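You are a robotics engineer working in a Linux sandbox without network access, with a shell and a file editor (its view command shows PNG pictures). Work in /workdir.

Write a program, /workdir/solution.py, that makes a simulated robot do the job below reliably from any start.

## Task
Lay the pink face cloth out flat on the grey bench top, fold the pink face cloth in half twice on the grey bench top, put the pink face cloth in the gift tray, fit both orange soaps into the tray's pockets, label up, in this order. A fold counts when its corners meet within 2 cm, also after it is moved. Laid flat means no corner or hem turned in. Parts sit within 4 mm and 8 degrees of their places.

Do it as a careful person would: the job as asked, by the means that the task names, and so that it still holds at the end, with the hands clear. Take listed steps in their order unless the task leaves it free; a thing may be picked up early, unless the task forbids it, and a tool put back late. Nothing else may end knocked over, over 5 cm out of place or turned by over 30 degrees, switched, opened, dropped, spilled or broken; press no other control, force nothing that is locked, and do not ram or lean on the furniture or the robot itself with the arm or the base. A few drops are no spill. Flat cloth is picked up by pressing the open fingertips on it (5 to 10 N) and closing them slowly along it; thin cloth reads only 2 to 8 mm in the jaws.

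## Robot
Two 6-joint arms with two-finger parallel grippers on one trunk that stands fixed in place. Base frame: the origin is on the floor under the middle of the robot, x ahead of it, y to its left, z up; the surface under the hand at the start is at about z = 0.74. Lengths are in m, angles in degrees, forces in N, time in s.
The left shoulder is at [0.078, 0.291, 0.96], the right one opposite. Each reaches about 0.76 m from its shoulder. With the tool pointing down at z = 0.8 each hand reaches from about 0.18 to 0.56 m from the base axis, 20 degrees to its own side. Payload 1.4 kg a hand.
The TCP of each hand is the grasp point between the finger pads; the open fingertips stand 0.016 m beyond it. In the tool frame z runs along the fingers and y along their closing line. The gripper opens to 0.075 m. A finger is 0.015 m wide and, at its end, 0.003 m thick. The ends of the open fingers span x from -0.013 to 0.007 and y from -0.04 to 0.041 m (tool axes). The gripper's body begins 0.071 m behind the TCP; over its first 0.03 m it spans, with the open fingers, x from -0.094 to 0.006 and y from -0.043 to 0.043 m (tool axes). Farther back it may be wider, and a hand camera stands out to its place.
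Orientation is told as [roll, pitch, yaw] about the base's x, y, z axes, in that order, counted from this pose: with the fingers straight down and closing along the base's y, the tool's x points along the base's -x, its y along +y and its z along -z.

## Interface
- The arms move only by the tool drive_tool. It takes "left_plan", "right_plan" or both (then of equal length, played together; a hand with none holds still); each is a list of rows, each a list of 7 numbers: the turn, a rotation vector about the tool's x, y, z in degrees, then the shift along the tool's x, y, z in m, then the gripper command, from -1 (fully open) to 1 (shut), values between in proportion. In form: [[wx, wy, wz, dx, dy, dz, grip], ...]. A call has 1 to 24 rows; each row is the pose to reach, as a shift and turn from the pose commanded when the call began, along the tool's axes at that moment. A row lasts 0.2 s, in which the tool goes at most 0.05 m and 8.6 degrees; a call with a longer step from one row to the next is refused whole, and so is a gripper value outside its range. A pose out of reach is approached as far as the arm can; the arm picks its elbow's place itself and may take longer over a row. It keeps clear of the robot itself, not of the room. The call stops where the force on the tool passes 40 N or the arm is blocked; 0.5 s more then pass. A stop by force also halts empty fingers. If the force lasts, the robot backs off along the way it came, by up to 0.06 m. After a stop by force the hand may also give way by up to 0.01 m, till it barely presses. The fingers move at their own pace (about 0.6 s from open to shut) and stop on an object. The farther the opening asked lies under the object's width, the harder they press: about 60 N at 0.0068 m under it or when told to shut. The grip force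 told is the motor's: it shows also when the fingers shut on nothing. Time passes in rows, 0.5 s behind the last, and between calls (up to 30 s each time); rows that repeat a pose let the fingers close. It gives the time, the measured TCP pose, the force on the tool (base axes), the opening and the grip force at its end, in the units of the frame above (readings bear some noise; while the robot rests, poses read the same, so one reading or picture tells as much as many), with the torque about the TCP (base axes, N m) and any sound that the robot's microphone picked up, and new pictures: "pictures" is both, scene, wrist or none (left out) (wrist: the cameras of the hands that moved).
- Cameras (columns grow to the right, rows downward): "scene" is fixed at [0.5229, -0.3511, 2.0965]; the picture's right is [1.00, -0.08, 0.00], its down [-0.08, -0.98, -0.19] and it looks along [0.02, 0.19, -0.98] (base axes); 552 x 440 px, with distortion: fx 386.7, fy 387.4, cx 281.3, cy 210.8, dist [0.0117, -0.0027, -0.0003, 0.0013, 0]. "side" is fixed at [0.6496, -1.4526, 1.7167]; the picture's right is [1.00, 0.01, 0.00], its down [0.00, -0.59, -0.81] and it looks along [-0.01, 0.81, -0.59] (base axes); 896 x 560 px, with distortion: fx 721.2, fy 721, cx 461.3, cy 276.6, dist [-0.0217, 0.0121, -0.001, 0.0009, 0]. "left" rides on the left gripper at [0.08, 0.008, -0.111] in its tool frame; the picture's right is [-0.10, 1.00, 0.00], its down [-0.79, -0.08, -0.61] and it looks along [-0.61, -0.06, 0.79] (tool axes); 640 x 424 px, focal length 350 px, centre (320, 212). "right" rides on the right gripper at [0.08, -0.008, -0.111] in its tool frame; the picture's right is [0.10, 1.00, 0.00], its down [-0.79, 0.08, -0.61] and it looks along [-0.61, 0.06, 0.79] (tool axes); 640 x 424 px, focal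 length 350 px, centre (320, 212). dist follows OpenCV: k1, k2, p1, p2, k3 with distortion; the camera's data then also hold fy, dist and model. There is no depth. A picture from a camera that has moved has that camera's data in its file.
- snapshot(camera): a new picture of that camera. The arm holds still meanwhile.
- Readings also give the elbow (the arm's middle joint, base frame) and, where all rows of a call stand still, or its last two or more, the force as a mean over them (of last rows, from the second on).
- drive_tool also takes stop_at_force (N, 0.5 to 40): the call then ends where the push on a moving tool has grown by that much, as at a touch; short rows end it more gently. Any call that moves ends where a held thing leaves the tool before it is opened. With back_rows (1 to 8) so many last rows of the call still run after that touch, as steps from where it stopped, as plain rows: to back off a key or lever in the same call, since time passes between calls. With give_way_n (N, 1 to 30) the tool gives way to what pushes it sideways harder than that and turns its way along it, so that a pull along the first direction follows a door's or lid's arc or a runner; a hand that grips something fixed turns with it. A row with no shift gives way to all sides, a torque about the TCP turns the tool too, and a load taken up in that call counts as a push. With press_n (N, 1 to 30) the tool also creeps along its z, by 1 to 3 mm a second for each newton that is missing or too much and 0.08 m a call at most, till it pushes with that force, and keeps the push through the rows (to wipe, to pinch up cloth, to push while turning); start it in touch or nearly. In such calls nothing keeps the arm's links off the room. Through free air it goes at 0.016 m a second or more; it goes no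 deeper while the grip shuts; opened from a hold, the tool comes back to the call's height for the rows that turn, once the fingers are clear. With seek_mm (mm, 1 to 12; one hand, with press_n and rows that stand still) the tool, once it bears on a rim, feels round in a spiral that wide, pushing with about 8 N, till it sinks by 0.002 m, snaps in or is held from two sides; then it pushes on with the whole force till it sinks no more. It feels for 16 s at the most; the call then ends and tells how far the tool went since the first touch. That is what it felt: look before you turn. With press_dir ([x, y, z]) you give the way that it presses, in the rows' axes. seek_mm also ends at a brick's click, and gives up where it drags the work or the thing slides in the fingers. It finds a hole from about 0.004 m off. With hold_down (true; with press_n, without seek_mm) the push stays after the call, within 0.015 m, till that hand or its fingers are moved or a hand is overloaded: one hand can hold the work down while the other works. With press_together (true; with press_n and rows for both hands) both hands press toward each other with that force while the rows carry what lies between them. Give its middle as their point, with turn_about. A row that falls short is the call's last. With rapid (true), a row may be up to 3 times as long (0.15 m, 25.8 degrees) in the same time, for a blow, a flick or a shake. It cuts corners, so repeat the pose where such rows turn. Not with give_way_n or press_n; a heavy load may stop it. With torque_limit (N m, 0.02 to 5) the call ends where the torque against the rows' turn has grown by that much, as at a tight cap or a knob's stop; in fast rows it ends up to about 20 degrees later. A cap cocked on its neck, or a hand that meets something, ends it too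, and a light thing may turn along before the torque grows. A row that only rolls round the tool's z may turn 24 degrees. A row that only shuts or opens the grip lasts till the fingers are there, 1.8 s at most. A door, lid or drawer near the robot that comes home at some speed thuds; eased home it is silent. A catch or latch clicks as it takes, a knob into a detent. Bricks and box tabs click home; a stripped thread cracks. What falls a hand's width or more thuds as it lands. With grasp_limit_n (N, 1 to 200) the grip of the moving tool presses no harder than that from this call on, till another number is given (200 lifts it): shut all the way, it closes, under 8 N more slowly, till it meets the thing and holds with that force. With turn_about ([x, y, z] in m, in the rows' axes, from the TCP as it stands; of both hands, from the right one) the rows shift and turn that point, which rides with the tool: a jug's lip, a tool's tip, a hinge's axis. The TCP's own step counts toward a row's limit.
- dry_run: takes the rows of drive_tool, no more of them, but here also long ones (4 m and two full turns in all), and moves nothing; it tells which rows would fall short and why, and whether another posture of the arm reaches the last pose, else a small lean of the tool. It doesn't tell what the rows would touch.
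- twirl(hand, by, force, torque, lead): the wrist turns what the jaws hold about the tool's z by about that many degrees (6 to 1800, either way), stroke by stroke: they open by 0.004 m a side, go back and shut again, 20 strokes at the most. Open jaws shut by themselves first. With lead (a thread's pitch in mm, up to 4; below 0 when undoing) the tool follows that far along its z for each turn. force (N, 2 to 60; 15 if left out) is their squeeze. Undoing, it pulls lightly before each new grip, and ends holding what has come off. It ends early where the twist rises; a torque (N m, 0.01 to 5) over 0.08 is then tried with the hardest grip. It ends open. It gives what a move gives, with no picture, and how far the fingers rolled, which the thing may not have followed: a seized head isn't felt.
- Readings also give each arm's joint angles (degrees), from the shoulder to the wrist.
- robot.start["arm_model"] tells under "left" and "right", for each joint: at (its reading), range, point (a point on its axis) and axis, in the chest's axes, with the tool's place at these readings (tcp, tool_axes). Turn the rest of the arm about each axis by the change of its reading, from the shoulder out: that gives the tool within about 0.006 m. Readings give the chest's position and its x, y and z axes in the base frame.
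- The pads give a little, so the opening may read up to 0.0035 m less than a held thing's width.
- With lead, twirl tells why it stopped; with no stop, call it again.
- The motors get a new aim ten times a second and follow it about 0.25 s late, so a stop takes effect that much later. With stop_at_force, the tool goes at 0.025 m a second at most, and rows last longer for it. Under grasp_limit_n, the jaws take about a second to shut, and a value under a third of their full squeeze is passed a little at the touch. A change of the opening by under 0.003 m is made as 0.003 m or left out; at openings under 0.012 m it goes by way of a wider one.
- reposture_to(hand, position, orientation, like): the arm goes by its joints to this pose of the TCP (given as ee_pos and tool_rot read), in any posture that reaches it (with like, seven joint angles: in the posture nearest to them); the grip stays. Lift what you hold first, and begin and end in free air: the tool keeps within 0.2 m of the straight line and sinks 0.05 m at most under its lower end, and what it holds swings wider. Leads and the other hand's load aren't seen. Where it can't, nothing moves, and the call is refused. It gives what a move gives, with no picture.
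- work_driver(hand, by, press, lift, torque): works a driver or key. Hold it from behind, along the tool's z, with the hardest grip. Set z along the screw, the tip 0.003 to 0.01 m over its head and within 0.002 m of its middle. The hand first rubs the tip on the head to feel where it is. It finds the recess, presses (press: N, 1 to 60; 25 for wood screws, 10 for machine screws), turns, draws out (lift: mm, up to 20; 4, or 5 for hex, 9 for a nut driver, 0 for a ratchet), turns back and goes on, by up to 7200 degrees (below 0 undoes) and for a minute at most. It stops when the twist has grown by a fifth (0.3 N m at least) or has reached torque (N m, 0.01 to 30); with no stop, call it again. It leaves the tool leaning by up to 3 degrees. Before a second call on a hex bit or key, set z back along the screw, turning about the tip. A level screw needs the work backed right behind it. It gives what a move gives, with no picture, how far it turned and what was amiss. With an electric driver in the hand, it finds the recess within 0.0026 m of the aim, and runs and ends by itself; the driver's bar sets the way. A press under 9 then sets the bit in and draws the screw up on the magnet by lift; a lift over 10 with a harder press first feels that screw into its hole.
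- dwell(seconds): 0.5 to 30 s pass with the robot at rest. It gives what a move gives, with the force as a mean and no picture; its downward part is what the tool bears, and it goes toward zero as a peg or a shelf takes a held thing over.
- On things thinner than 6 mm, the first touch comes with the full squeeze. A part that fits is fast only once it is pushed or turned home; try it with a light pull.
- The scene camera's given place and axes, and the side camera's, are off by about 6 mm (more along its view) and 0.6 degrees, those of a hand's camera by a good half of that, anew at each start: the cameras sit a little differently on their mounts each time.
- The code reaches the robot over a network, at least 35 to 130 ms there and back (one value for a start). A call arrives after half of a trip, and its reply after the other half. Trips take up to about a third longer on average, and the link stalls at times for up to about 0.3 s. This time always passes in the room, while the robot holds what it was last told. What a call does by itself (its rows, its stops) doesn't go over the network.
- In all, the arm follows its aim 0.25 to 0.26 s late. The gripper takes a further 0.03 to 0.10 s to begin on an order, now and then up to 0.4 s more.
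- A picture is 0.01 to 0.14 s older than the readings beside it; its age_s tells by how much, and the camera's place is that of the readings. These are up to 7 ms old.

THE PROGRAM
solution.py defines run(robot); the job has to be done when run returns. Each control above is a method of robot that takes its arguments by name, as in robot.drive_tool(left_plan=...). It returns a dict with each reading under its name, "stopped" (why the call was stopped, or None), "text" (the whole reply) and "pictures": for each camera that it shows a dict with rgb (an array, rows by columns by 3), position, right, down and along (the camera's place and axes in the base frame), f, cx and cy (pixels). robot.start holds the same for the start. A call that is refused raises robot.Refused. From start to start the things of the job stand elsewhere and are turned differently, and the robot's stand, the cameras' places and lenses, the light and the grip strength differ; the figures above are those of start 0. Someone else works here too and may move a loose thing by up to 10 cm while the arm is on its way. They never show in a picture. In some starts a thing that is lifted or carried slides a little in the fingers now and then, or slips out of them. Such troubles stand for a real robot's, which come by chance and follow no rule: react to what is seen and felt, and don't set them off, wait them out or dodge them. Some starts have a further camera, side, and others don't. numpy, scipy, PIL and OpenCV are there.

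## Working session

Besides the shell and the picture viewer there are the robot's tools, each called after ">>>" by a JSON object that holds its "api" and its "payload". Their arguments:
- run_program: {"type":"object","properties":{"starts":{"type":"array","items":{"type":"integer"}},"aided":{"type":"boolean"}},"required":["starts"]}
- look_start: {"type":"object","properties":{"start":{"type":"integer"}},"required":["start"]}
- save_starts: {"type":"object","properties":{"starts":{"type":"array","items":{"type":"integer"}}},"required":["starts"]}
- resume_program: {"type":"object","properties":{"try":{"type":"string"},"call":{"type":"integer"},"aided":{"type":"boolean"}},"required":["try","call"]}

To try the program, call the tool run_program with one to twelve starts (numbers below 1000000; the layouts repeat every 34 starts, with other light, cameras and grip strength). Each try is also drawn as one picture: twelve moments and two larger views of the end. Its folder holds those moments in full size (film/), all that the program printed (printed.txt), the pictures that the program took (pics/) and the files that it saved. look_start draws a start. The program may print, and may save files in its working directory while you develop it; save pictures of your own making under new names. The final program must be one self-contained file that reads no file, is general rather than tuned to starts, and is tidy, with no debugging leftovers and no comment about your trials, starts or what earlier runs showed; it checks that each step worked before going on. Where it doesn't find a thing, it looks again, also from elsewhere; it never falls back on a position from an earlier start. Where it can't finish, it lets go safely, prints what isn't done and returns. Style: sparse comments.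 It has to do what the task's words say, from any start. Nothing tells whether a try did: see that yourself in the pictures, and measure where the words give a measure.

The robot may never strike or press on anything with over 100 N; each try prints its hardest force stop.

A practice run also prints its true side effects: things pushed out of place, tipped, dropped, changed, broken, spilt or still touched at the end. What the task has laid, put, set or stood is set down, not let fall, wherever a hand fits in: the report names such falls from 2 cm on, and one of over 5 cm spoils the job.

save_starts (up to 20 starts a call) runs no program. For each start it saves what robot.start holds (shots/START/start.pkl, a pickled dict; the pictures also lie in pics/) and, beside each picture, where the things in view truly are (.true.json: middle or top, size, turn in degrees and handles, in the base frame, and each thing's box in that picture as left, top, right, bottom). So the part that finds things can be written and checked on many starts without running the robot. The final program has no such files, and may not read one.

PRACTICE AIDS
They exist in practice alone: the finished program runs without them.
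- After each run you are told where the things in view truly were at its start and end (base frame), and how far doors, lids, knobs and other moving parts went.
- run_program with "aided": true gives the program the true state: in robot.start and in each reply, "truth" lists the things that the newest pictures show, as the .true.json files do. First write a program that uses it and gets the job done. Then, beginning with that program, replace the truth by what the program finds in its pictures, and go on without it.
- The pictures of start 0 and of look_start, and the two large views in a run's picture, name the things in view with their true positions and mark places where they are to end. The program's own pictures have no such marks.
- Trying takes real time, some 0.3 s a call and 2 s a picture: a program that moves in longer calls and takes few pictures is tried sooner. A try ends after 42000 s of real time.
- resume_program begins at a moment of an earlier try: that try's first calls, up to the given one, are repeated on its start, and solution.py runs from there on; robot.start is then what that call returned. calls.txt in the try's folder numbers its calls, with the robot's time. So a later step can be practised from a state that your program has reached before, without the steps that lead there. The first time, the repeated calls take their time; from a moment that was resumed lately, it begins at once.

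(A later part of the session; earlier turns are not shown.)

```bash
cd /workdir; cat src/e_cloth.py
```

```text
# ---------------------------------------------------------------- the cloth

# The height of the cloth's silhouette by its layers; 3 stands for a heap.
EDGE = {1: 0.003, 2: 0.013, 3: 0.009, 4: 0.02}
BED_LEVEL = TRAY[2] + BED[2]
# The packet hangs by its open corner, so it is drawn down along its diagonal: (to the spine, to its left, up).
DESCENT = ((0.055, 0.075, 0.18), (0.055, 0.075, 0.13), (0.045, 0.06, 0.1), (0.028, 0.032, 0.069),
           (0.012, 0.012, 0.044), (0.002, 0.002, 0.029), (0, 0, 0.022))


class Spot:
    """A pinch at `at`, steered by the outline's point `mark`.

    At an edge, one finger pins the cloth there while the other sweeps the edge `inward` against it;
    the hand leans as it closes, so that the sweeping finger stays `step` below the pinning one.
    """

    def __init__(self, at, mark, R, inward=None, step=0.0, trim=0.0):
        self.at, self.mark, self.R, self.inward, self.step, self.trim = at, mark, R, inward, step, trim

    def pads(self, pose, width):
        """The ends of the pinning and of the sweeping finger."""
        p, R = pose
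        half = width / 2 * R[:, 1] * np.sign(R[:2, 1] @ self.inward)
        return tips(p, R) + half, tips(p, R) - half

    def stop(self, width, height, rock=0.0):
        """The fingertips' middle at an opening, with the lower one at a height, and the orientation."""
        if self.inward is None:
            return self.at, height, width, self.R
        lean = self.trim + math.asin(min((self.step + rock) / max(width, 0.016), 0.64))
        R = turn_of(-lean * np.r_[left_of(self.inward), 0]) @ self.R
        back = width / 2 * R[:2, 1] * np.sign(R[:2, 1] @ self.inward)
        return self.at - back, height + width / 2 * abs(R[2, 1]), width, R


def pair_of_grasps(places, options, room):
    """The cheapest orientations for both hands that keep them apart: (cost, orientations), or None."""
    left, right = (options[h][:50] for h in HANDS)
    for cost, *turns in sorted(((a[0] + b[0], a[1], b[1]) for a in left for b in right), key=lambda p: p[0]):
        if gap_between(*[(over(places[h], 0, R), R) for h, R in zip(HANDS, turns)]) > room:
            return cost, dict(zip(HANDS, turns))
    return None


def swing_of(point, centre, to):
    """How far the cloth turns, like a trailer, when it is dragged by a point, and how much it may buckle."""
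    angle = wrap(bearing(centre - point) - bearing(point - to))
    left = math.atan(math.tan(math.radians(angle / 2)) * math.exp(-norm(to - point) / 0.25))
    return 2 * math.degrees(left) - angle, max(abs(angle) - 65, 0)


def landing(tray, turn, off):
    """Where a pinch, `off` the packet's middle, ends on the tray's bed, and the way to the packet's spine."""
    trail = heading(bearing(tray[1][:, 0]) + turn)
    return points_of(tray, BED)[:2] + off[0] * trail + (off[1] + 0.003) * left_of(trail), trail


class Cloth:
    def __init__(self, rig):
        self.rig = rig
        self.shift = {h: np.zeros(2) for h in HANDS}
        # How much too high each hand reads its height: roughly, and on top of that at the last exact pinch.
        self.lift, self.floor = dict.fromkeys(HANDS, 0.0), dict.fromkeys(HANDS, 0.0)
        self.sighted = set()
        self.tried, self.doubled = [], []
        self.tray = None
        self.near = np.array([0.31, 0.15])
        self.ahead = np.array([1.0, 0.0])
        self.spine = left_of(self.ahead)

    def place(self, x, y):
        """A point of the work area, counted from the middle of its near side."""
        return self.near + x * self.ahead + y * left_of(self.ahead)

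    def look(self):
        """The cloth's outline, with the hands out of the way; also keeps the work area clear of the tray."""
        self.tray = self.rig.search(find_tray, 'the tray')
        outline = self.rig.search(find_cloth, 'the cloth')
        self.near[1] = np.clip(points_of(self.tray, CUBE * TRAY)[:, 1].max() + 0.2, 0.15, 0.26)
        dev_outline(outline)  #DEV
        return outline

    def sight(self, hand, points, mark, radius=0.035, search=0.04, z=0.003):
        """Update where this hand finds what an outline shows; returns the change, or None."""
        change = match_outline(self.rig.hand_view(hand), points + self.shift[hand], mark + self.shift[hand],
                               radius, search if hand in self.sighted else 0.07, z + self.lift[hand])
        log('  sight', hand, None if change is None else (change * 1000).round(), (self.shift[hand] * 1000).round(), DBG.pop('match', ''))  #DEV
        if change is not None:
            self.shift[hand] = self.shift[hand] + change
            self.sighted.add(hand)
            for other in set(HANDS) - self.sighted:
                self.shift[other] = 0.7 * self.shift[hand]
        return change

    def paths(self, ways, turns=None):
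        """Poses that take the fingertips through stops (xy, height, opening, orientation), the wrists leaning apart."""
        paths = {h: [] for h in ways}
        for stops in zip(*ways.values()):
            axis = np.r_[left_of(unit(stops[0][0] - stops[-1][0])), 0]
            for tilt in np.radians(np.arange(0, 25, 2)):
                poses = [leaning(h, stop[0] + self.shift[h], stop[1] + self.lift[h],
                                 turn_of(SIGN[h] * tilt * axis) @ (stop[3] if len(stop) > 3 else turns[h]))
                         for h, stop in zip(ways, stops)]
                if len(poses) < 2 or gap_between(*poses) > 0.028:
                    break
            for hand, pose, stop in zip(ways, poses, stops):
                paths[hand].append((*pose, stop[2] if len(stop) > 2 else None))
        return paths

    def hover(self, shape, spots, width, layers, radius=0.035):
        """Bring the open fingers over the spots as the hands' own cameras see them."""
        rig, height = self.rig, 0.014 + 0.005 * layers

        def above(z):
            return self.paths({h: [s.stop(width, z)] for h, s in spots.items()})

        high = {h: path[0][:2] for h, path in above(height + 0.055).items()}
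        if not rig.travel(high, width, then=above(height + 0.022), hold=1, pictures='wrist'):
            return False
        for look in range(3):
            changes = [self.sight(h, shape, s.mark, radius, z=EDGE[layers]) for h, s in spots.items()]
            if any(c is None for c in changes):
                self.shift, self.sighted = {h: np.zeros(2) for h in HANDS}, set()
                return False
            if look and max(map(norm, changes)) < 0.008:
                break
            if not rig.move(above(height), step=0.012, hold=1, check=True):
                return False
            rig.settle(list(spots), 0.003, 2)
            rig.stay(list(spots), pictures='wrist')
        return True

    def gauge(self, hand, shape, spot, layers):
        """Note the point of the cloth on which the inner finger has come down; returns how far it is off."""
        p, R = self.rig.pose(hand)
        pad = spot.pads((p, R), self.rig.width(hand))[0]
        level = pad[2] + min(0.007 * R[2, 0], -0.013 * R[2, 0]) - BENCH - self.lift[hand]
        self.floor[hand] = level - 0.0015 * layers
        change = self.sight(hand, shape, spot.mark, 0.022, 0.02, level + EDGE[layers] - EDGE[1])
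        if change is not None and layers > 1:
            # The finger's dent bends the edges ahead, so only the nearest one is trusted.
            self.shift[hand] = self.shift[hand] - change + (change @ spot.inward) * spot.inward
        off, spot.at = pad[:2] - self.shift[hand] - spot.at, pad[:2] - self.shift[hand]
        log(f'  gauge {hand[0]} in={off @ spot.inward * 1000:.1f} side={off @ left_of(spot.inward) * 1000:.1f} level={level * 1000:.1f}')  #DEV
        return off

    def is_level(self, hands, width):
        """Learn at what height the fingertips meet the bench; True if that is about where they were meant to."""
        errors = {}
        for hand in hands:
            p, R = self.rig.pose(hand)
            errors[hand] = tips(p, R)[2] - width / 2 * abs(R[2, 1]) - BENCH - self.lift[hand] - 0.0025
            self.lift[hand] = np.clip(self.lift[hand] + errors[hand], -0.02, 0.025)
            log('  level' if abs(errors[hand]) < 0.007 else 'NOTE level', hand, round(1000 * errors[hand], 1), round(1000 * self.lift[hand], 1))  #DEV
        return max(map(abs, errors.values())) < 0.007

    def pinch(self, shape, spots, width, layers=1, exact=False, push=6.0, level=0.0):
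        """Pinch the cloth at the spots; False if it is not there or not caught."""
        rig = self.rig

        def close(hands, widths, lift=0.0, rock=0.0, **options):
            paths = self.paths({h: [s.stop(w, level + lift + 0.001, rock) for w in widths] for h, s in spots.items()})
            return rig.move({h: paths[h] for h in hands}, **options)

        def touch(start, rock, **options):
            close(spots, [width], start, rock, step=0.008)
            close(spots, [width], 0.0, rock, push=4.0, hold=2, **options)
            dev_show(rig, list(spots), 'touch')  #DEV

        def heights(finger):
            return {h: s.pads(rig.pose(h), width)[finger][2] for h, s in spots.items()}

        for tries in range(3):
            if not self.hover(shape, spots, width, layers):
                return False
            if layers == 3:
                break
            touch(0.003, 0.007 * exact)
            if tries == 2 or self.is_level(spots, width):
                break
            rig.rise(spots, 0.06)
        if exact:
            bench, clear = heights(1), 0.01 + 0.005 * layers
            for tries in range(3):
                shifts, wanted = dict(self.shift), {h: s.at for h, s in spots.items()}
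                close(spots, [width], clear, -0.005, step=0.012)
                touch(0.003 * layers, -0.005, pictures='wrist')
                cloth = heights(0)
                offs = {h: self.gauge(h, shape, s, layers) for h, s in spots.items()}
                if tries == 2 or all(abs(offs[h] @ s.inward) < 0.005 and norm(offs[h]) < 0.01 for h, s in spots.items()):
                    break
                log('NOTE again')  #DEV
                close(spots, [width], clear, -0.005, step=0.012)
                for hand, spot in spots.items():
                    spot.at, self.shift[hand] = wanted[hand], shifts[hand] - 0.8 * offs[hand]
            bias = 0.001 if layers < 4 else -0.003
            if layers == 4: bias = VAR.get('bias', bias)  #DEV
            for hand, spot in spots.items():
                spot.trim = np.clip(cloth[hand] - bench[hand] - spot.step - bias, -0.005, 0.005) / width
                log(f'  LEVEL {hand[0]} layers={layers} bench={(bench[hand] - BENCH) * 1000:.1f} step={(cloth[hand] - bench[hand]) * 1000:.1f} trim={math.degrees(spot.trim):.1f}')  #DEV
        elif layers == 3 and not close(spots, [width], step=0.008):
            return False
        # Small changes of the opening get lost, so the last one is large.
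        widths = [*np.linspace(width, 0.013, math.ceil((width - 0.013) / 0.0045) + 1), 0.0012 * exact]
        if not close(spots, widths, push=push, hold=3):
            close(spots, [0], push=push, hold=2)
        dev_show(rig, list(spots), 'pinch')  #DEV
        slack = [h for h in spots if rig.squeeze(h) < 5]
        if slack:
            close(slack, [0.008, 0], push=push, hold=3)
            dev_show(rig, slack, 'regrip')  #DEV
        return all(rig.width(h) > 0.001 for h in spots)

    def carry(self, ways, turns=None, step=0.02, **options):
        """Take the fingertips through their stops; False if the cloth is lost on the way."""
        done = self.rig.move(self.paths(ways, turns), step=step, check=True, **options)
        dev_show(self.rig, list(ways), 'carry')  #DEV
        return done and all(self.rig.width(h) > 0.0008 for h in ways)

    def let_go(self):
        """Bring whatever is held down to the bench, open and lift off."""
        rig, width = self.rig, 0.045
        paths = {}
        for hand in HANDS:
            p, R = rig.arms[hand].goal
            if tips(p, R)[2] > BENCH + 0.045 and 0.0008 < rig.width(hand) < 0.025:
                paths[hand] = [(*leaning(hand, tips(p, R)[:2], 0.04, R), None)]
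        if paths:
            rig.move(paths)
        poses = {h: rig.arms[h].goal for h in HANDS if rig.arms[h].width < 0.025}
        if poses:
            rig.move({h: [(p + f * width / 2 * abs(R[2, 1]) * UP, R, f * width) for f in (0.3, 0.65, 1)]
                      for h, (p, R) in poses.items()}, hold=1)
        rig.rise(HANDS, 0.1)

    def attempt(self, step, *details):
        """Make a step, let go whatever comes of it, and look again."""
        if NOW[0] > VAR['cap']: raise TimeoutError  #DEV
        try:
            step(*details)
        except (Failed, self.rig.robot.Refused) as why:
            print(f'A step was cut short: {why}')
            log('NOTE cut short', why)  #DEV
        self.let_go()
        return self.look()

    # Spreading

    def staleness(self, xy):
        return sum(norm(xy - old) < 0.03 for old in self.tried[-10:] + 4 * self.doubled)

    def hems(self, outline):
        """Pairs of corners that may be the ends of one hem: (doubt, corner, next corner), the likeliest first."""
        corners = [c for c in outline.corners if sum(norm(c.xy - old) < 0.045 for old in self.doubled) < 2]
        found = []
        for i, a in enumerate(corners):
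            for b in (corners[(i + k) % len(corners)] for k in (1, 2, 3)[:len(corners) - 1]):
                length = norm(b.xy - a.xy)
                doubt = (abs(length - CLOTH) + outline.bulge(a, b)
                         + 0.002 * (max(a.angle - 100, 0) + max(b.angle - 100, 0)))
                if doubt < 0.065 and length < CLOTH + 0.02:
                    found.append((1000 * doubt + 5 * (self.staleness(a.xy) + self.staleness(b.xy)), a, b))
        return sorted(found, key=lambda f: f[0])

    def lay_stop(self, hand, x, z):
        return self.place(0.025 + x, SIGN[hand] * (CLOTH / 2 - 0.018)), z

    def hem_holds(self, a, b):
        """Ways for both hands to take a hem by its ends: (cost, spots, orientations at the end)."""
        inward = left_of(unit(b.xy - a.xy))
        for pair, by_edge in itertools.product(((a, b), (b, a)), (True, False)):
            ends, side = dict(zip(HANDS, pair)), unit(pair[0].xy - pair[1].xy)
            square = wrap(bearing(left_of(self.ahead)) - bearing(side))
            if abs(square) > 92:
                continue
            if by_edge:
                places = {h: c.xy - SIGN[h] * 0.018 * side + 0.012 * inward for h, c in ends.items()}
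                options = {h: grasps(h, places[h] + self.shift[h], along(inward, 7), 20) for h in HANDS}
            else:
                places = {h: c.xy + 0.02 * c.inward for h, c in ends.items()}
                options = {h: grasps(h, places[h] + self.shift[h], across(c.inward), 40) for h, c in ends.items()}
            for hand in HANDS:
                xy, z = self.lay_stop(hand, 0, 0)
                finals = [tool(yaw_of(R) + square, 12) for _, R in options[hand]]
< truncated lines 287-485 >
...lf, hands, way, layers):
        """The length of the fold's lower part as each hand sees it, or None."""
        spans = []
        for hand in hands:
            out = left_of(way) * SIGN[hand]
            heights = self.lift[hand] + self.floor[hand] + np.array([0.001 + 0.004 * layers, 0.011 * layers])
            spans.append(span_of(self.rig.hand_view(hand), tips(*self.rig.pose(hand))[:2], way, out, heights))
        log('  SPAN', [s and round(1000 * s, 1) for s in spans], 0)  #DEV
        return None if None in spans else np.array(spans)

    def lay_on(self, shape, marks, ends, turns, way, layers, stages):
        """Bring held edges down on `ends` by sight, steeply so that nothing slides, and let them unroll.

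        Each stage is (stops, search, trust, spans, gains). The cameras look along the hem and judge that
        distance poorly, so it counts only by a share. The crease is steered to `spans` from the far edge.
        The gains are for its place, for its slant, and for taking back what earlier stages have pulled.
        """
        rig, start, side, ends, pulled = self.rig, dict(self.shift), left_of(way), dict(ends), 0.0

        def approach(*stops, **options):
            return self.carry({h: [(xy - x * way, self.floor[h] + z) for x, z in stops] for h, xy in ends.items()},
                              turns, 0.015, hold=1, **options)

        for stops, search, trust, wanted, gains in stages:
            if not approach(*stops):
                break
            if search < 0.03:
                rig.settle(list(ends), 0.002, 2)
            rig.stay(list(ends), pictures='wrist')
            before = dict(self.shift)
            for hand in ends:
                self.sight(hand, shape, marks[hand], 0.022, search, self.floor[hand] + EDGE[layers] + 0.001)
            seen = np.array([self.shift[h] - start[h] for h in ends])
            # Where the lower layer has swung round, the upper one unrolls aslant.
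            swing = (seen[0] - seen[1]) @ way + 0.021 if len(seen) > 1 else 0.0
            aside = trust * np.clip(seen.mean(0) @ side + 0.22 * swing, -0.025, 0.025)
            log('  ASIDE', round(1000 * swing), (seen @ side * 1000).round(), round(1000 * aside))  #DEV
            for hand, change in zip(ends, seen):
                self.shift[hand] = self.shift[hand] + (aside - change @ side) * side
            spans = self.spans(ends, way, layers) if wanted else None
            if spans is not None and abs(spans - wanted).max() < 0.025:
                lag, moved = spans - wanted, np.mean([self.shift[h] - before[h] for h in ends], 0) @ way
                pull = gains[0] * lag.mean() - moved - gains[2] * pulled
                slant, pulled = gains[1] * np.clip(lag[0] - lag[-1], -0.01, 0.01), pulled + pull
                ends = {h: xy + (pull + SIGN[h] * slant) * way - 0.3 * slant * side for h, xy in ends.items()}
            dev_track('lay', self, *VAR['uv'])  #DEV
        else:
            level = 0.003 + 0.005 * layers
            pins = {h: Spot(xy - 0.003 * way, None, tool(yaw_of(turns[h]), pitch_of(turns[h])), -way)
                    for h, xy in ends.items()}
            if approach((0.005, 0.018 + 0.008 * layers), (0, 0.004 + 0.008 * layers)):
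                dev_phase(self, 'low', layers)  #DEV
                self.carry({h: [(*s.stop(0.006, self.floor[h] + level)[:2], None, s.R)] for h, s in pins.items()},
                           None, 0.008, hold=1)
                dev_phase(self, 'pin', layers)  #DEV
                self.unroll(pins, level, 0.04 + 0.006 * layers, -0.3, 0.03 * (layers == 1))
        self.shift = start

    def first_fold(self, outline):
        """Lift the near hem till the rest has slid closer, then lay it on the far hem."""
        log('FOLD1')  #DEV
        quad, u, v = self.frame_of(outline)
        dev_order(quad); VAR['uv'] = u, v  #DEV
        spots = self.near_corners(outline)
        if not self.pinch(quad, spots, 0.048, exact=True):
            return
        slid, ends = quad - 0.115 * u, {}
        marks, turns = dict(zip(HANDS, slid[:1:-1])), {h: s.R for h, s in spots.items()}
        for hand, spot in spots.items():
            grip = spot.at - spot.mark
            short = grip @ u + 0.0035 + 0.004 * SIGN[hand]
            # The upper layer is set off to the right, as the inner layers creep out in the second fold.
            ends[hand] = marks[hand] - short * u + (grip @ v - 0.015) * v
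            log('BITE', hand, round(1000 * grip @ u), round(1000 * grip @ v), self.rig.width(hand))  #DEV
        if self.carry({h: [(s.at + 0.003 * u, 0.03), (s.at - 0.04 * u, 0.145)] for h, s in spots.items()}, turns):
            self.lay_on(slid, marks, ends, turns, u, 1,
                        [([(0.101, 0.085), (0.091, 0.06)], 0.06, 0.4, None, None),
                         ([(0.062, 0.075), (0.04, 0.068)], 0.04, 0.9, (0.1285, 0.1385), (1.3, 0.25, 0)),
                         ([(0.04, 0.068)], 0.03, 0.95, (0.128, 0.1365), (1.2, 0.25, 0)),
                         ([(0.022, 0.055), (0.015, 0.044)], 0.02, 0.95, (0.123, 0.1285), (0.6, 0.5, 0)),
                         ([(0.012, 0.04)], 0.02, 0.95, (0.1225, 0.1275), (1.3, 0.25, 0.42))])

    def drift(self, quad, u, v, R):
        """How much farther ahead the left hand finds the first crease at its right end than at its left one."""
        ahead = []
        for corner, inward in ((quad[1], v), (quad[0], -v)):
            spot = Spot(corner + 0.04 * inward + 0.035 * u, corner + 0.035 * inward, R)
            if not self.hover(quad, {'left': spot}, 0.053, 4, 0.03):
                return 0.0
            ahead.append(self.shift['left'] @ u)
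        log('DRIFT', round(1000 * (ahead[0] - ahead[1]), 1))  #DEV
        return np.clip(ahead[0] - ahead[1], -0.012, 0.012)

    def second_fold(self, outline, least):
        """Lay the strip's left end on its right one, if the jaws hold a thickness of at `least` that."""
        log('FOLD2')  #DEV
        rig, hand, bite, inset = self.rig, 'left', 0.039, 0.05
        quad, u, v = self.frame_of(outline)
        VAR['uv'] = u, v  #DEV
        left, right = unit(quad[0] - quad[3]), unit(quad[1] - quad[2])
        edge, end = quad[3] + inset * left, quad[2] + inset * right
        turns = self.steady(hand, (edge, bearing(u), 0), (end + bite * v, bearing(u), 0), least=0)
        if not turns:
            return self.slide(quad, self.place(0.09, 0))
        spot = Spot(edge - bite * v, quad[3] + 0.5 * inset * left, turns[0], -v, 0.006)
        drift = self.drift(quad, u, v, turns[0])
        if not self.pinch(quad, {hand: spot}, bite + 0.014, 2, True, push=8.0):
            return
        # The hand keeps its distance from the first crease.
        crease = unit(quad[0] - quad[1])
        end = spot.at + ((end + edge - 2 * spot.at) @ v + 0.004) * crease + (0.55 * drift + 0.001) * u
        rise = [(spot.at + f * (end - spot.at), z) for f, z in ((0.3, 0.085), (0.45, 0.095))]
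        if (self.carry({hand: [(spot.at - 0.004 * v, 0.025, None, spot.stop(0, 0)[3])]}) and rig.width(hand) > least
                and self.carry({hand: rise}, {hand: turns[0]}) and rig.width(hand) > least):
            self.lay_on(quad, {hand: quad[2]}, {hand: end}, {hand: turns[1]}, -v, 2,
                        [([(0.062, 0.096)], 0.06, 0.2, None, None),
                         ([(0.042, 0.088), (0.022, 0.07)], 0.04, 0.2, (0.136,), (0.9, 0, 0)),
                         ([(0.011, 0.053)], 0.02, 0.2, (0.132,), (1.0, 0, 0))])
        else:
            log('NOTE thin', rig.width(hand))  #DEV
            # The lower layer is slipping out: draw the end back taut and let it settle.
            self.carry({hand: [(spot.at + 0.008 * v, 0.04, None, turns[0])]})
            self.carry({hand: [(spot.at + 0.02 * v, 0.04, 0.04), (spot.at + 0.035 * v, 0.05, 0.06)]},
                       {hand: turns[0]}, 0.008)

    # Stowing

    def slide(self, quad, to):
        """Press the open fingers on the folded cloth and shift it as a whole."""
        log('SLIDE', quad.mean(0), to)  #DEV
        at = quad.mean(0)
        for hand in sorted(HANDS, key=lambda h: norm(at - base_of(h)[:2])):
            yaw = bearing(at - base_of(hand)[:2])
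            turns = self.steady(hand, (at, yaw, 0), (to, yaw, 0))
            if turns:
                break
        else:
            raise Failed('the folded cloth is out of reach')
        turn = {hand: turns[0]}
        if (self.hover(quad, {hand: Spot(at, at, turns[0])}, 0.056, 4, 0.07)
                and self.carry({hand: [(at, 0.012)]}, turn, 0.01)
                and self.carry({hand: [(at, 0.009)]}, turn, push=5.0, hold=1)):
            self.carry({hand: [(to, 0.009)]}, turn, 0.01, push=5.0, hold=1)

    def in_tray(self, points):
        return (points - self.tray[0][:2]) @ self.tray[1][:2, :2]

    def overhang(self, points):
        """How far the points reach beyond the tray's bed."""
        return abs(self.in_tray(points) - BED[:2]).max() - HALF_BED

    def stow_plan(self, at, inward, off):
        """How best to pinch the packet at a place and land it: (orientation, turn in the tray), or None."""
        hand, plans, yaw = 'right', [], bearing(inward) - 90
        poses = (at - 0.025 * inward, yaw, 8), (at, yaw, 40)
        for turn in (0, 90, 180, 270):
            end, trail = landing(self.tray, turn, off)
            azimuth, final = bearing(end - base_of(hand)[:2]), bearing(trail) - 90
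            if abs(wrap(final - azimuth)) < 100:
                both = self.steady(hand, *poses, (end, final, 35), (end + 0.06 * trail, final, 40),
                                   (end - 0.025 * trail, final, 10), least=-4)
                turns = both or self.steady(hand, *poses, least=-4)
                if turns:
                    pitch = pitch_of(turns[0])
                    plans.append((abs(pitch) + 50 * (not both) + 0.1 * abs(wrap(final - yaw)), tool(yaw, pitch), turn))
        log('  plans', [(round(c), round(pitch_of(R)), t) for c, R, t in plans])  #DEV
        return min(plans, key=lambda p: p[0])[1:] if plans else None

    def stow(self, outline, least):
        """Scoop the packet up beside its open corner and draw it down into the tray."""
        log('STOW')  #DEV
        rig, hand, bite = self.rig, 'right', 0.054
        quad, u, v = self.frame_of(outline, self.spine)
        at, axes = quad[1] + 0.02 * unit(quad[0] - quad[1]) + bite * u, np.array([u, v])
        plan = self.stow_plan(at, u, axes @ (at - quad.mean(0)))
        if not plan:
            return self.slide(quad, self.place(0.06, -0.07))
        R, turn = plan
        spot = Spot(at, quad[1] + 0.02 * v, R, u, 0.012)

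        def goal(tray):
            end, trail = landing(tray, turn, axes @ (spot.at - quad.mean(0)))
            return Spot(end, None, rz(math.radians(bearing(trail) - bearing(u))) @ R, trail, 0.008, spot.trim)

        def down(*stops, **options):
            return self.carry({hand: [(end.at + x * end.inward + y * left_of(end.inward),
                                       self.floor[hand] + BED_LEVEL + z, None,
                                       end.stop(0, 0, 0.004 * (z > 0.03))[3]) for x, y, z in stops]}, **options)

        # The tray is sighted by the hand that is to land the packet, while its view is still free.
        end = goal(self.tray)
        above = self.paths({hand: [((end.at + points_of(self.tray, BED)[:2]) / 2, 0.13)]}, {hand: end.R})
        rig.travel({hand: above[hand][0][:2]}, 0.06, hold=1, pictures='wrist')
        shift = np.r_[self.shift[hand], 0]
        seen = sight_tray(rig.hand_view(hand), (self.tray[0] + shift, self.tray[1]), 0.8)
        log('  tray', None if seen is None else (seen[0] - self.tray[0] - shift) * 1000, DBG); DBG.clear()  #DEV
        if not self.pinch(quad, {hand: spot}, bite + 0.018, 4, True, 8.0):
            return
        rig.stay([hand], pictures='wrist'); dev_state('held', u, v)  #DEV
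        if rig.width(hand) < least:
            log('NOTE thin', rig.width(hand))  #DEV
            return self.unroll({hand: spot}, 0.013, bite + 0.012)
        end = goal(self.tray if seen is None else (seen[0] - np.r_[self.shift[hand], 0], seen[1]))
        if not (self.carry({hand: [(spot.at + x * u, z) for x, z in ((0.005, 0.045), (0.025, 0.095), (0.03, 0.18))]},
                           {hand: spot.stop(0, 0)[3]})
                and down(DESCENT[0], step=0.025, hold=1)):
            return
        now = find_tray(rig.fixed_view(), 0.5)
        log('  tray now', None if now is None else (now[0] - self.tray[0]) * 1000, DBG); DBG.clear()  #DEV
        if now is not None and norm(now[0] - self.tray[0]) > 0.03:
            anew = goal((now[0], now[1]))
            if norm(anew.at - end.at) > 0.025:
                log('NOTE tray moved', anew.at - end.at)  #DEV
                end = anew
                down(DESCENT[0], step=0.025, hold=1)
        if down(*DESCENT[1:-2], step=0.012) and down(*DESCENT[-2:], step=0.01, hold=1):
            self.spine = end.inward
            rig.stay([hand], pictures='wrist'); dev_state('down', self.spine, left_of(self.spine))  #DEV
            self.unroll({hand: end}, 0.013 + BED_LEVEL, bite + 0.012)
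            rig.stay([hand], pictures='wrist')  #DEV
            VAR['landed'] = end, self.tray if seen is None else (seen[0] - np.r_[self.shift[hand], 0], seen[1])  #DEV

    # The whole

    def fold(self, outline):
        """Fold the flat cloth twice."""
        outline = self.attempt(self.first_fold, outline)
        dev_state('fold1', *VAR['uv'])  #DEV
        for least in (0.0058, 0.0058, 0.0058, 0.003, 0.003):
            if not outline.is_folded(1, 0.5):
                break
            self.spine = left_of(self.frame_of(outline)[1])
            outline = self.attempt(self.second_fold, outline, least)
            dev_state('fold2', self.spine, left_of(self.spine))  #DEV
        return outline

    def put_in(self, outline):
        """Stow the packet as long as it lies folded on the bench."""
        for least in (0.007, 0.007, 0.007, 0.005, 0.005):
            if not outline.is_folded(0.5, 0.5) or self.touches_tray(outline):
                break
            outline = self.attempt(self.stow, outline, least)
            dev_state('stow', self.spine, left_of(self.spine)); dev_tray(self, outline)  #DEV
        return outline

    def touches_tray(self, outline):
        return (abs(self.in_tray(outline.points)) < TRAY[:2] - 0.004).all(1).any()

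    def finish(self):
        """Spread, fold and stow the cloth, beginning anew whenever it comes undone."""
        outline = self.look()
        for rounds in range(8):
            outline = self.spread(outline, rounds and outline.area < 0.56 * CLOTH ** 2)
            outline = self.put_in(self.fold(outline))
            if outline.is_folded(0.5, 0.5) and self.overhang(outline.points) < 0.012:
                return
        raise Failed('the cloth does not lie folded in the tray')
```

```bash
cd /workdir; cat src/g_run.py; cat mk.sh; cat strip.py; cat src/x31.py src/x38.py
```

```text
def run(robot):
    rig = Rig(robot)
    cloth, soaps = Cloth(rig), Soaps(rig)
    left = ['folding the cloth and putting it in the tray', 'fitting the soaps']
    try:
        for step in (cloth.finish, soaps.fill):
            step()
            left.pop(0)
    except (Failed, robot.Refused) as why:
        print(f'Not done: {" and ".join(left)} ({why}).')
    try:
        cloth.let_go()
        rig.park()
    except (Failed, robot.Refused) as why:
        print(f'The hands could not be parked ({why}).')
#!/bin/sh
cd /workdir; cat src/a_base.py src/b_vision.py src/c_rig.py $(ls src/d_*.py 2>/dev/null) src/e_cloth.py $(ls src/f_*.py 2>/dev/null) src/z_dev.py keys.py "$@" > solution.py
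import re
s=''.join(open(f'src/{n}.py').read() for n in ('a_base','b_vision','c_rig','d_things','e_cloth','f_soap','g_run'))
s='\n'.join(l for l in s.split('\n') if '#DEV' not in l)
s=re.sub(r'\n+(# -{20})',r'\n\n\n\1',s); s=re.sub(r'\n{4,}','\n\n\n',s).rstrip()+'\n'
assert not re.search(r'\b(VAR|DBG|log\(|dev_|NOW|TRUTH)',s.replace('np.log(','')),re.findall(r'.*\b(?:VAR|DBG|log\(|dev_|NOW|TRUTH).*',s)
open('solution.py','w').write(s); compile(s,'solution.py','exec'); print(len(s.split('\n')),'lines')
real_run=run
def run(robot):
    dev_reply(robot.start); VAR['cap']=CAP
    try: real_run(robot)
    except Exception: log('  | EXC',traceback.format_exc()[-600:])
    log('END',NOW[0],dev_misfit())
CAP=420
real_run=run
def run(robot):
    dev_reply(robot.start); VAR['cap']=CAP
    Soaps.fill=lambda self:None
    put=Cloth.put_in
    def put_in(self, outline):
        if not outline.is_folded(0.5,0.5): return outline
        VAR['cap']=CAP+80; put(self, outline); raise TimeoutError
    Cloth.put_in=put_in
    try: real_run(robot)
    except TimeoutError: pass
    except Exception: log('  | EXC',traceback.format_exc()[-600:])
    log('END',NOW[0],dev_misfit())
CAP=240
```

```bash
cd /workdir; sed -n 285,490p src/e_cloth.py
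```

```text
                xy, z = self.lay_stop(hand, 0, 0)
                finals = [tool(yaw_of(R) + square, 12) for _, R in options[hand]]
                options[hand] = [o for o, R in zip(options[hand], finals)
                                 if abs(wrap(yaw_of(R) - bearing(xy - base_of(hand)[:2]))) < 106]
            found = pair_of_grasps(places, options, 0.025)
            if found:
                cost, turns = found
                spots = {h: Spot(places[h] + 0.016 * inward, c.xy, turns[h], inward) if by_edge
                         else Spot(places[h], c.xy, turns[h]) for h, c in ends.items()}
                cost = (0.2 * cost + 0.1 * abs(square) + 0.5 * max(abs(square) - 68, 0)
                        + (0 if by_edge else 15 + 20 * (pair[0] is b)))
                yield cost, spots, {h: tool(yaw_of(turns[h]) + square, 12) for h in HANDS}

    def hang_and_lay(self, outline, spots, turns):
        """Lift a hem till the cloth hangs free, then draw it down flat toward the robot."""
        log('LAY', 'corner' if spots['left'].inward is None else 'edge', *[s.mark.round(2) for s in spots.values()])  #DEV

        def ways(*stops):
            return {h: [self.lay_stop(h, share * x, z) for x, z in stops] for h in HANDS}

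        share = 1.0
        while share > 0.75 and max(norm(way[0][0] + self.shift[h] - base_of(h)[:2])
                                   for h, way in ways((0.34, 0)).items()) > 0.73:
            share -= 0.02

        self.tried += [s.mark for s in spots.values()]
        if not (self.pinch(outline.points, spots, 0.044)
                and self.carry({h: [(s.at, 0.04)] for h, s in spots.items()}, {h: s.R for h, s in spots.items()})):
            return
        # A thick hold may be a crease and not a corner: it is used only when met for the second time.
        doubled = [h for h in spots if self.rig.width(h) > 0.0056]
        if doubled and not self.doubled:
            log('NOTE doubled')  #DEV
            self.doubled = [spots[h].mark for h in doubled]
            return
        self.doubled = 2 * [self.place(0, SIGN[h] * CLOTH / 2) for h in doubled]
        if self.carry(ways((0.15, 0.2), (0.26, 0.31), (0.34, 0.295)), turns, 0.03, hold=3):
            self.carry(ways((0.34, 0.275), (0.34, 0.275), (0.25, 0.24), (0.16, 0.165), (0.095, 0.09), (0.06, 0.055),
                            (0.035, 0.032), (0.015, 0.017), (0, 0.008)), turns, 0.12, rapid=True)

    def drags_to_bring(self, outline, a, b):
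        """Drags by either end of a hem, costed by how well it then lies for both hands."""
        drags = []
        for corner, other, sign in ((a, b, 1), (b, a, -1)):
            for x in np.arange(0.0, 0.26, 0.03):
                for y in np.arange(-0.13, 0.2, 0.03):
                    to = self.place(x, y)
                    swing, buckle = swing_of(corner.xy, outline.centre, to)
                    if buckle < 20 and norm(to - corner.xy) > 0.05:
                        end = to + rz(math.radians(swing))[:2, :2] @ (other.xy - corner.xy)
                        cost = (norm(to - self.place(0.04, 0.13 * sign)) ** 2
                                + norm(end - self.place(0.04, -0.13 * sign)) ** 2
                                + 20 * min((end - self.near) @ self.ahead + 0.03, 0) ** 2)
                        drags.append((cost + 0.01 * self.staleness(corner.xy) + 0.001 * buckle, corner, to))
        return drags

    def drags_to_open(self, outline):
        """Long outward drags, by the corners that look most like the cloth's own."""
        drags = []
        for corner in outline.corners:
            for x, y, cost in ((-0.03, 0.12, 0), (-0.03, 0.04, 3), (0, -0.12, 15), (0.24, 0.17, 45), (0.2, -0.1, 55)):
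                to = self.place(x, y)
                way = to - corner.xy
                if norm(way) > 0.08:
                    cost += (2 * max(corner.angle - 100, 0) + 15 * self.staleness(corner.xy)
                             + 20 * unit(way) @ corner.inward + 250 * (corner.xy - outline.centre) @ self.ahead
                             + 200 * max(0.23 - norm(way), 0) + 1.5 * swing_of(corner.xy, outline.centre, to)[1])
                    drags.append((cost, corner, to))
        return drags

    def within_reach(self, drags):
        """For each corner its cheapest drag that a hand can make: (hand, spot, where to)."""
        options, done = {}, set()
        for _, corner, to in sorted(drags, key=lambda d: d[0]):
            at = corner.xy + 0.02 * corner.inward
            if corner not in options:
                options[corner] = [(*o, h) for h in HANDS
                                   for o in grasps(h, at + self.shift[h], across(corner.inward), 60)[:1]]
            usable = [o for o in options[corner] if norm(to - base_of(o[2])[:2]) < 0.62]
            if usable and corner not in done:
                done.add(corner)
                _, R, hand = min(usable, key=lambda o: o[0])
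                yield hand, Spot(at, corner.xy, R), to

    def drag(self, outline, hand, spot, to):
        self.tried.append(spot.mark)
        log('PULL', hand, spot.mark, to)  #DEV
        if self.pinch(outline.points, {hand: spot}, 0.044, 3):
            way, azimuth = to - spot.mark, bearing(to - base_of(hand)[:2])
            yaw = wrap(yaw_of(spot.R) - azimuth) + swing_of(spot.mark, outline.centre, to)[0]
            if self.carry({hand: [(spot.at + 0.15 * way, 0.04)]}, {hand: spot.R}, 0.03):
                self.doubled = []
                self.carry({hand: [(spot.at + 0.9 * way, 0.025), (spot.at + way, 0.007)]},
                           {hand: tool(azimuth + np.clip(yaw, -95, 95))}, 0.03)

    def shake_out(self, outline):
        """Lift the cloth by one point till it hangs free, and draw it down over the work area."""
        holds = []
        for corner, depth in itertools.product(outline.corners, (0.025, 0.045, 0.07)):
            at = corner.xy + depth * corner.inward
            inside, outside = -self.overhang(at), (abs(self.in_tray(at)) - TRAY[:2]).max()
            for hand in HANDS if max(inside, outside) > 0.033 else ():
                holds += [(cost + 600 * depth + 25 * self.staleness(corner.xy), hand, Spot(at, corner.xy, R), inside > 0)
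                          for cost, R in grasps(hand, at + self.shift[hand], across(corner.inward), 60)[:1]]
        if not holds:
            raise Failed('no hand can pinch the cloth')
        _, hand, spot, on_bed = min(holds, key=lambda h: h[0])
        log('SHAKE', hand, spot.at, on_bed)  #DEV
        self.tried.append(spot.mark)
        self.doubled = []
        base, near = base_of(hand)[:2], self.place(0, 0.05 * SIGN[hand] - 0.03)
        far = near + 0.22 * self.ahead
        far = base + min(norm(far - base), 0.62) * unit(far - base)
        turn = {hand: tool(bearing(far - base))}
        if (self.pinch(outline.points, {hand: spot}, 0.044, 3, level=BED_LEVEL * on_bed)
                and self.carry({hand: [(spot.at, 0.1)]}, {hand: spot.R})
                and self.carry({hand: [(spot.at, 0.33), (far, 0.4)]}, turn, 0.035, hold=4)):
            self.carry({hand: [(far, 0.3), ((far + near) / 2, 0.1), (near, 0.025), (near, 0.007)]}, turn, 0.035)

    def moves(self, outline):
        """The moves that may spread the cloth further, the best first."""
        hems = self.hems(outline) if outline.area > 0.56 * CLOTH ** 2 else []
        holds = [(doubt + cost, *hold) for doubt, *hem in hems[:4] for cost, *hold in self.hem_holds(*hem)]
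        log('  holds', [round(h[0]) for h in holds], [round(h[0]) for h in hems])  #DEV
        for cost, *hold in sorted(holds, key=lambda h: h[0])[:3]:
            if cost < hems[0][0] + 55:
                yield self.hang_and_lay, *hold
        for drags in [self.drags_to_bring(outline, *hem[1:]) for hem in hems[:1]] + [self.drags_to_open(outline)]:
            for drag in self.within_reach(drags):
                yield self.drag, *drag
        yield self.shake_out,

    def spread(self, outline, tangled):
        """Work on the cloth till it lies flat where both hands can fold it."""
        stuck, best, idle = 0, 0.0, 6 * tangled
        for _ in range(40):
            if outline.is_flat() and self.near_corners(outline):
                return outline
            if outline.area > best + 0.002:
                best, idle = outline.area, idle * (not best)
            if idle > 5 or self.touches_tray(outline):
                moves, best, idle = [(self.shake_out,)], 0.0, -1
            else:
                moves = list(itertools.islice(self.moves(outline), stuck // 2 + 1))
            move, *details = moves[stuck // 2 % len(moves)]
            before, outline = outline, self.attempt(move, outline, *details)
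            stuck, idle = stuck + 1 if outline.is_like(before) else 0, idle + 1
        raise Failed('the cloth does not lie flat')

    # Folding

    def frame_of(self, outline, ahead=None):
        """The outline's corners, near left, near right, far right, far left, and its axes."""
        quad = outline.quad()
        quad = np.roll(quad, -int(np.argmin((quad + np.roll(quad, -1, 0)) @ (self.ahead if ahead is None else ahead))), 0)
        return quad, unit(quad[2] + quad[3] - quad[0] - quad[1]), unit(quad[0] + quad[3] - quad[1] - quad[2])

    def steady(self, hand, *poses, least=-12):
        """Orientations of one pitch for the fingertips at places (xy, yaw, roll), or None."""
        for pitch in sorted(range(least, 45, 2), key=abs):
            turns = [tool(yaw, pitch, roll) for _, yaw, roll in poses]
            places = [xy + self.shift[hand] for xy, *_ in poses]
            if all(reaches(hand, over(xy + k * unit(xy - base_of(hand)[:2]), z, R), R)
                   for xy, R in zip(places, turns) for k, z in ((-0.006, -0.02), (0.012, 0), (0.012, 0.04))):
                return turns
        return None

    def near_corners(self, outline):
        """The pinches for the first fold, if the flat cloth lies well for it."""
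        quad, u, v = self.frame_of(outline)
        if norm((quad[0] + quad[1]) / 2 - self.near) > 0.07 or u @ self.ahead < 0.95:
            return None
        spots = {}
        for hand, corner in zip(HANDS, quad):
            s = SIGN[hand]
            at, yaw = corner - s * 0.022 * v + 0.036 * u, bearing(-s * v)
            turns = self.steady(hand, (at - 0.019 * u, yaw, s * 5), (corner - s * 0.022 * v + 0.13 * u, yaw, 0), least=14)
            if not turns:
                return None
            spots[hand] = Spot(at, corner, turns[1], u, 0.003)
        return spots

    def unroll(self, pins, level, width, rock=0.0, sweep=0.0, draw=0.0):
        """Undo a pinch: one finger pins the layers down while the other lets their edge out.

        The pinning finger leaves by a `sweep` over the edge, which lays it down if it still stands.
        """
        def stop(spot, w, z, out):
            xy, *rest = spot.stop(w, z, rock * w)
            return xy + (draw * np.clip((w - 0.014) / 0.035, 0, 1) - out * sweep) * spot.inward, *rest

        def stops(*steps):
            return {h: [stop(s, w, self.floor[h] + level + z, out) for w, z, out in steps] for h, s in pins.items()}

        widths = np.linspace(0.014, width, math.ceil((width - 0.014) / 0.009) + 1)
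        self.carry(stops(*[(w, 0, 0) for w in widths]), hold=1)
        dev_phase(self, 'open', len(pins) % 2 + 1)  #DEV
        self.carry(stops((width, 0.009, 0), (width, 0.018, 0.1), (width, 0.025, 0.8), (width, 0.047, 1)))
        dev_phase(self, 'swept', len(pins) % 2 + 1)  #DEV

    def spans(self, hands, way, layers):
        """The length of the fold's lower part as each hand sees it, or None."""
        spans = []
        for hand in hands:
            out = left_of(way) * SIGN[hand]
            heights = self.lift[hand] + self.floor[hand] + np.array([0.001 + 0.004 * layers, 0.011 * layers])
```

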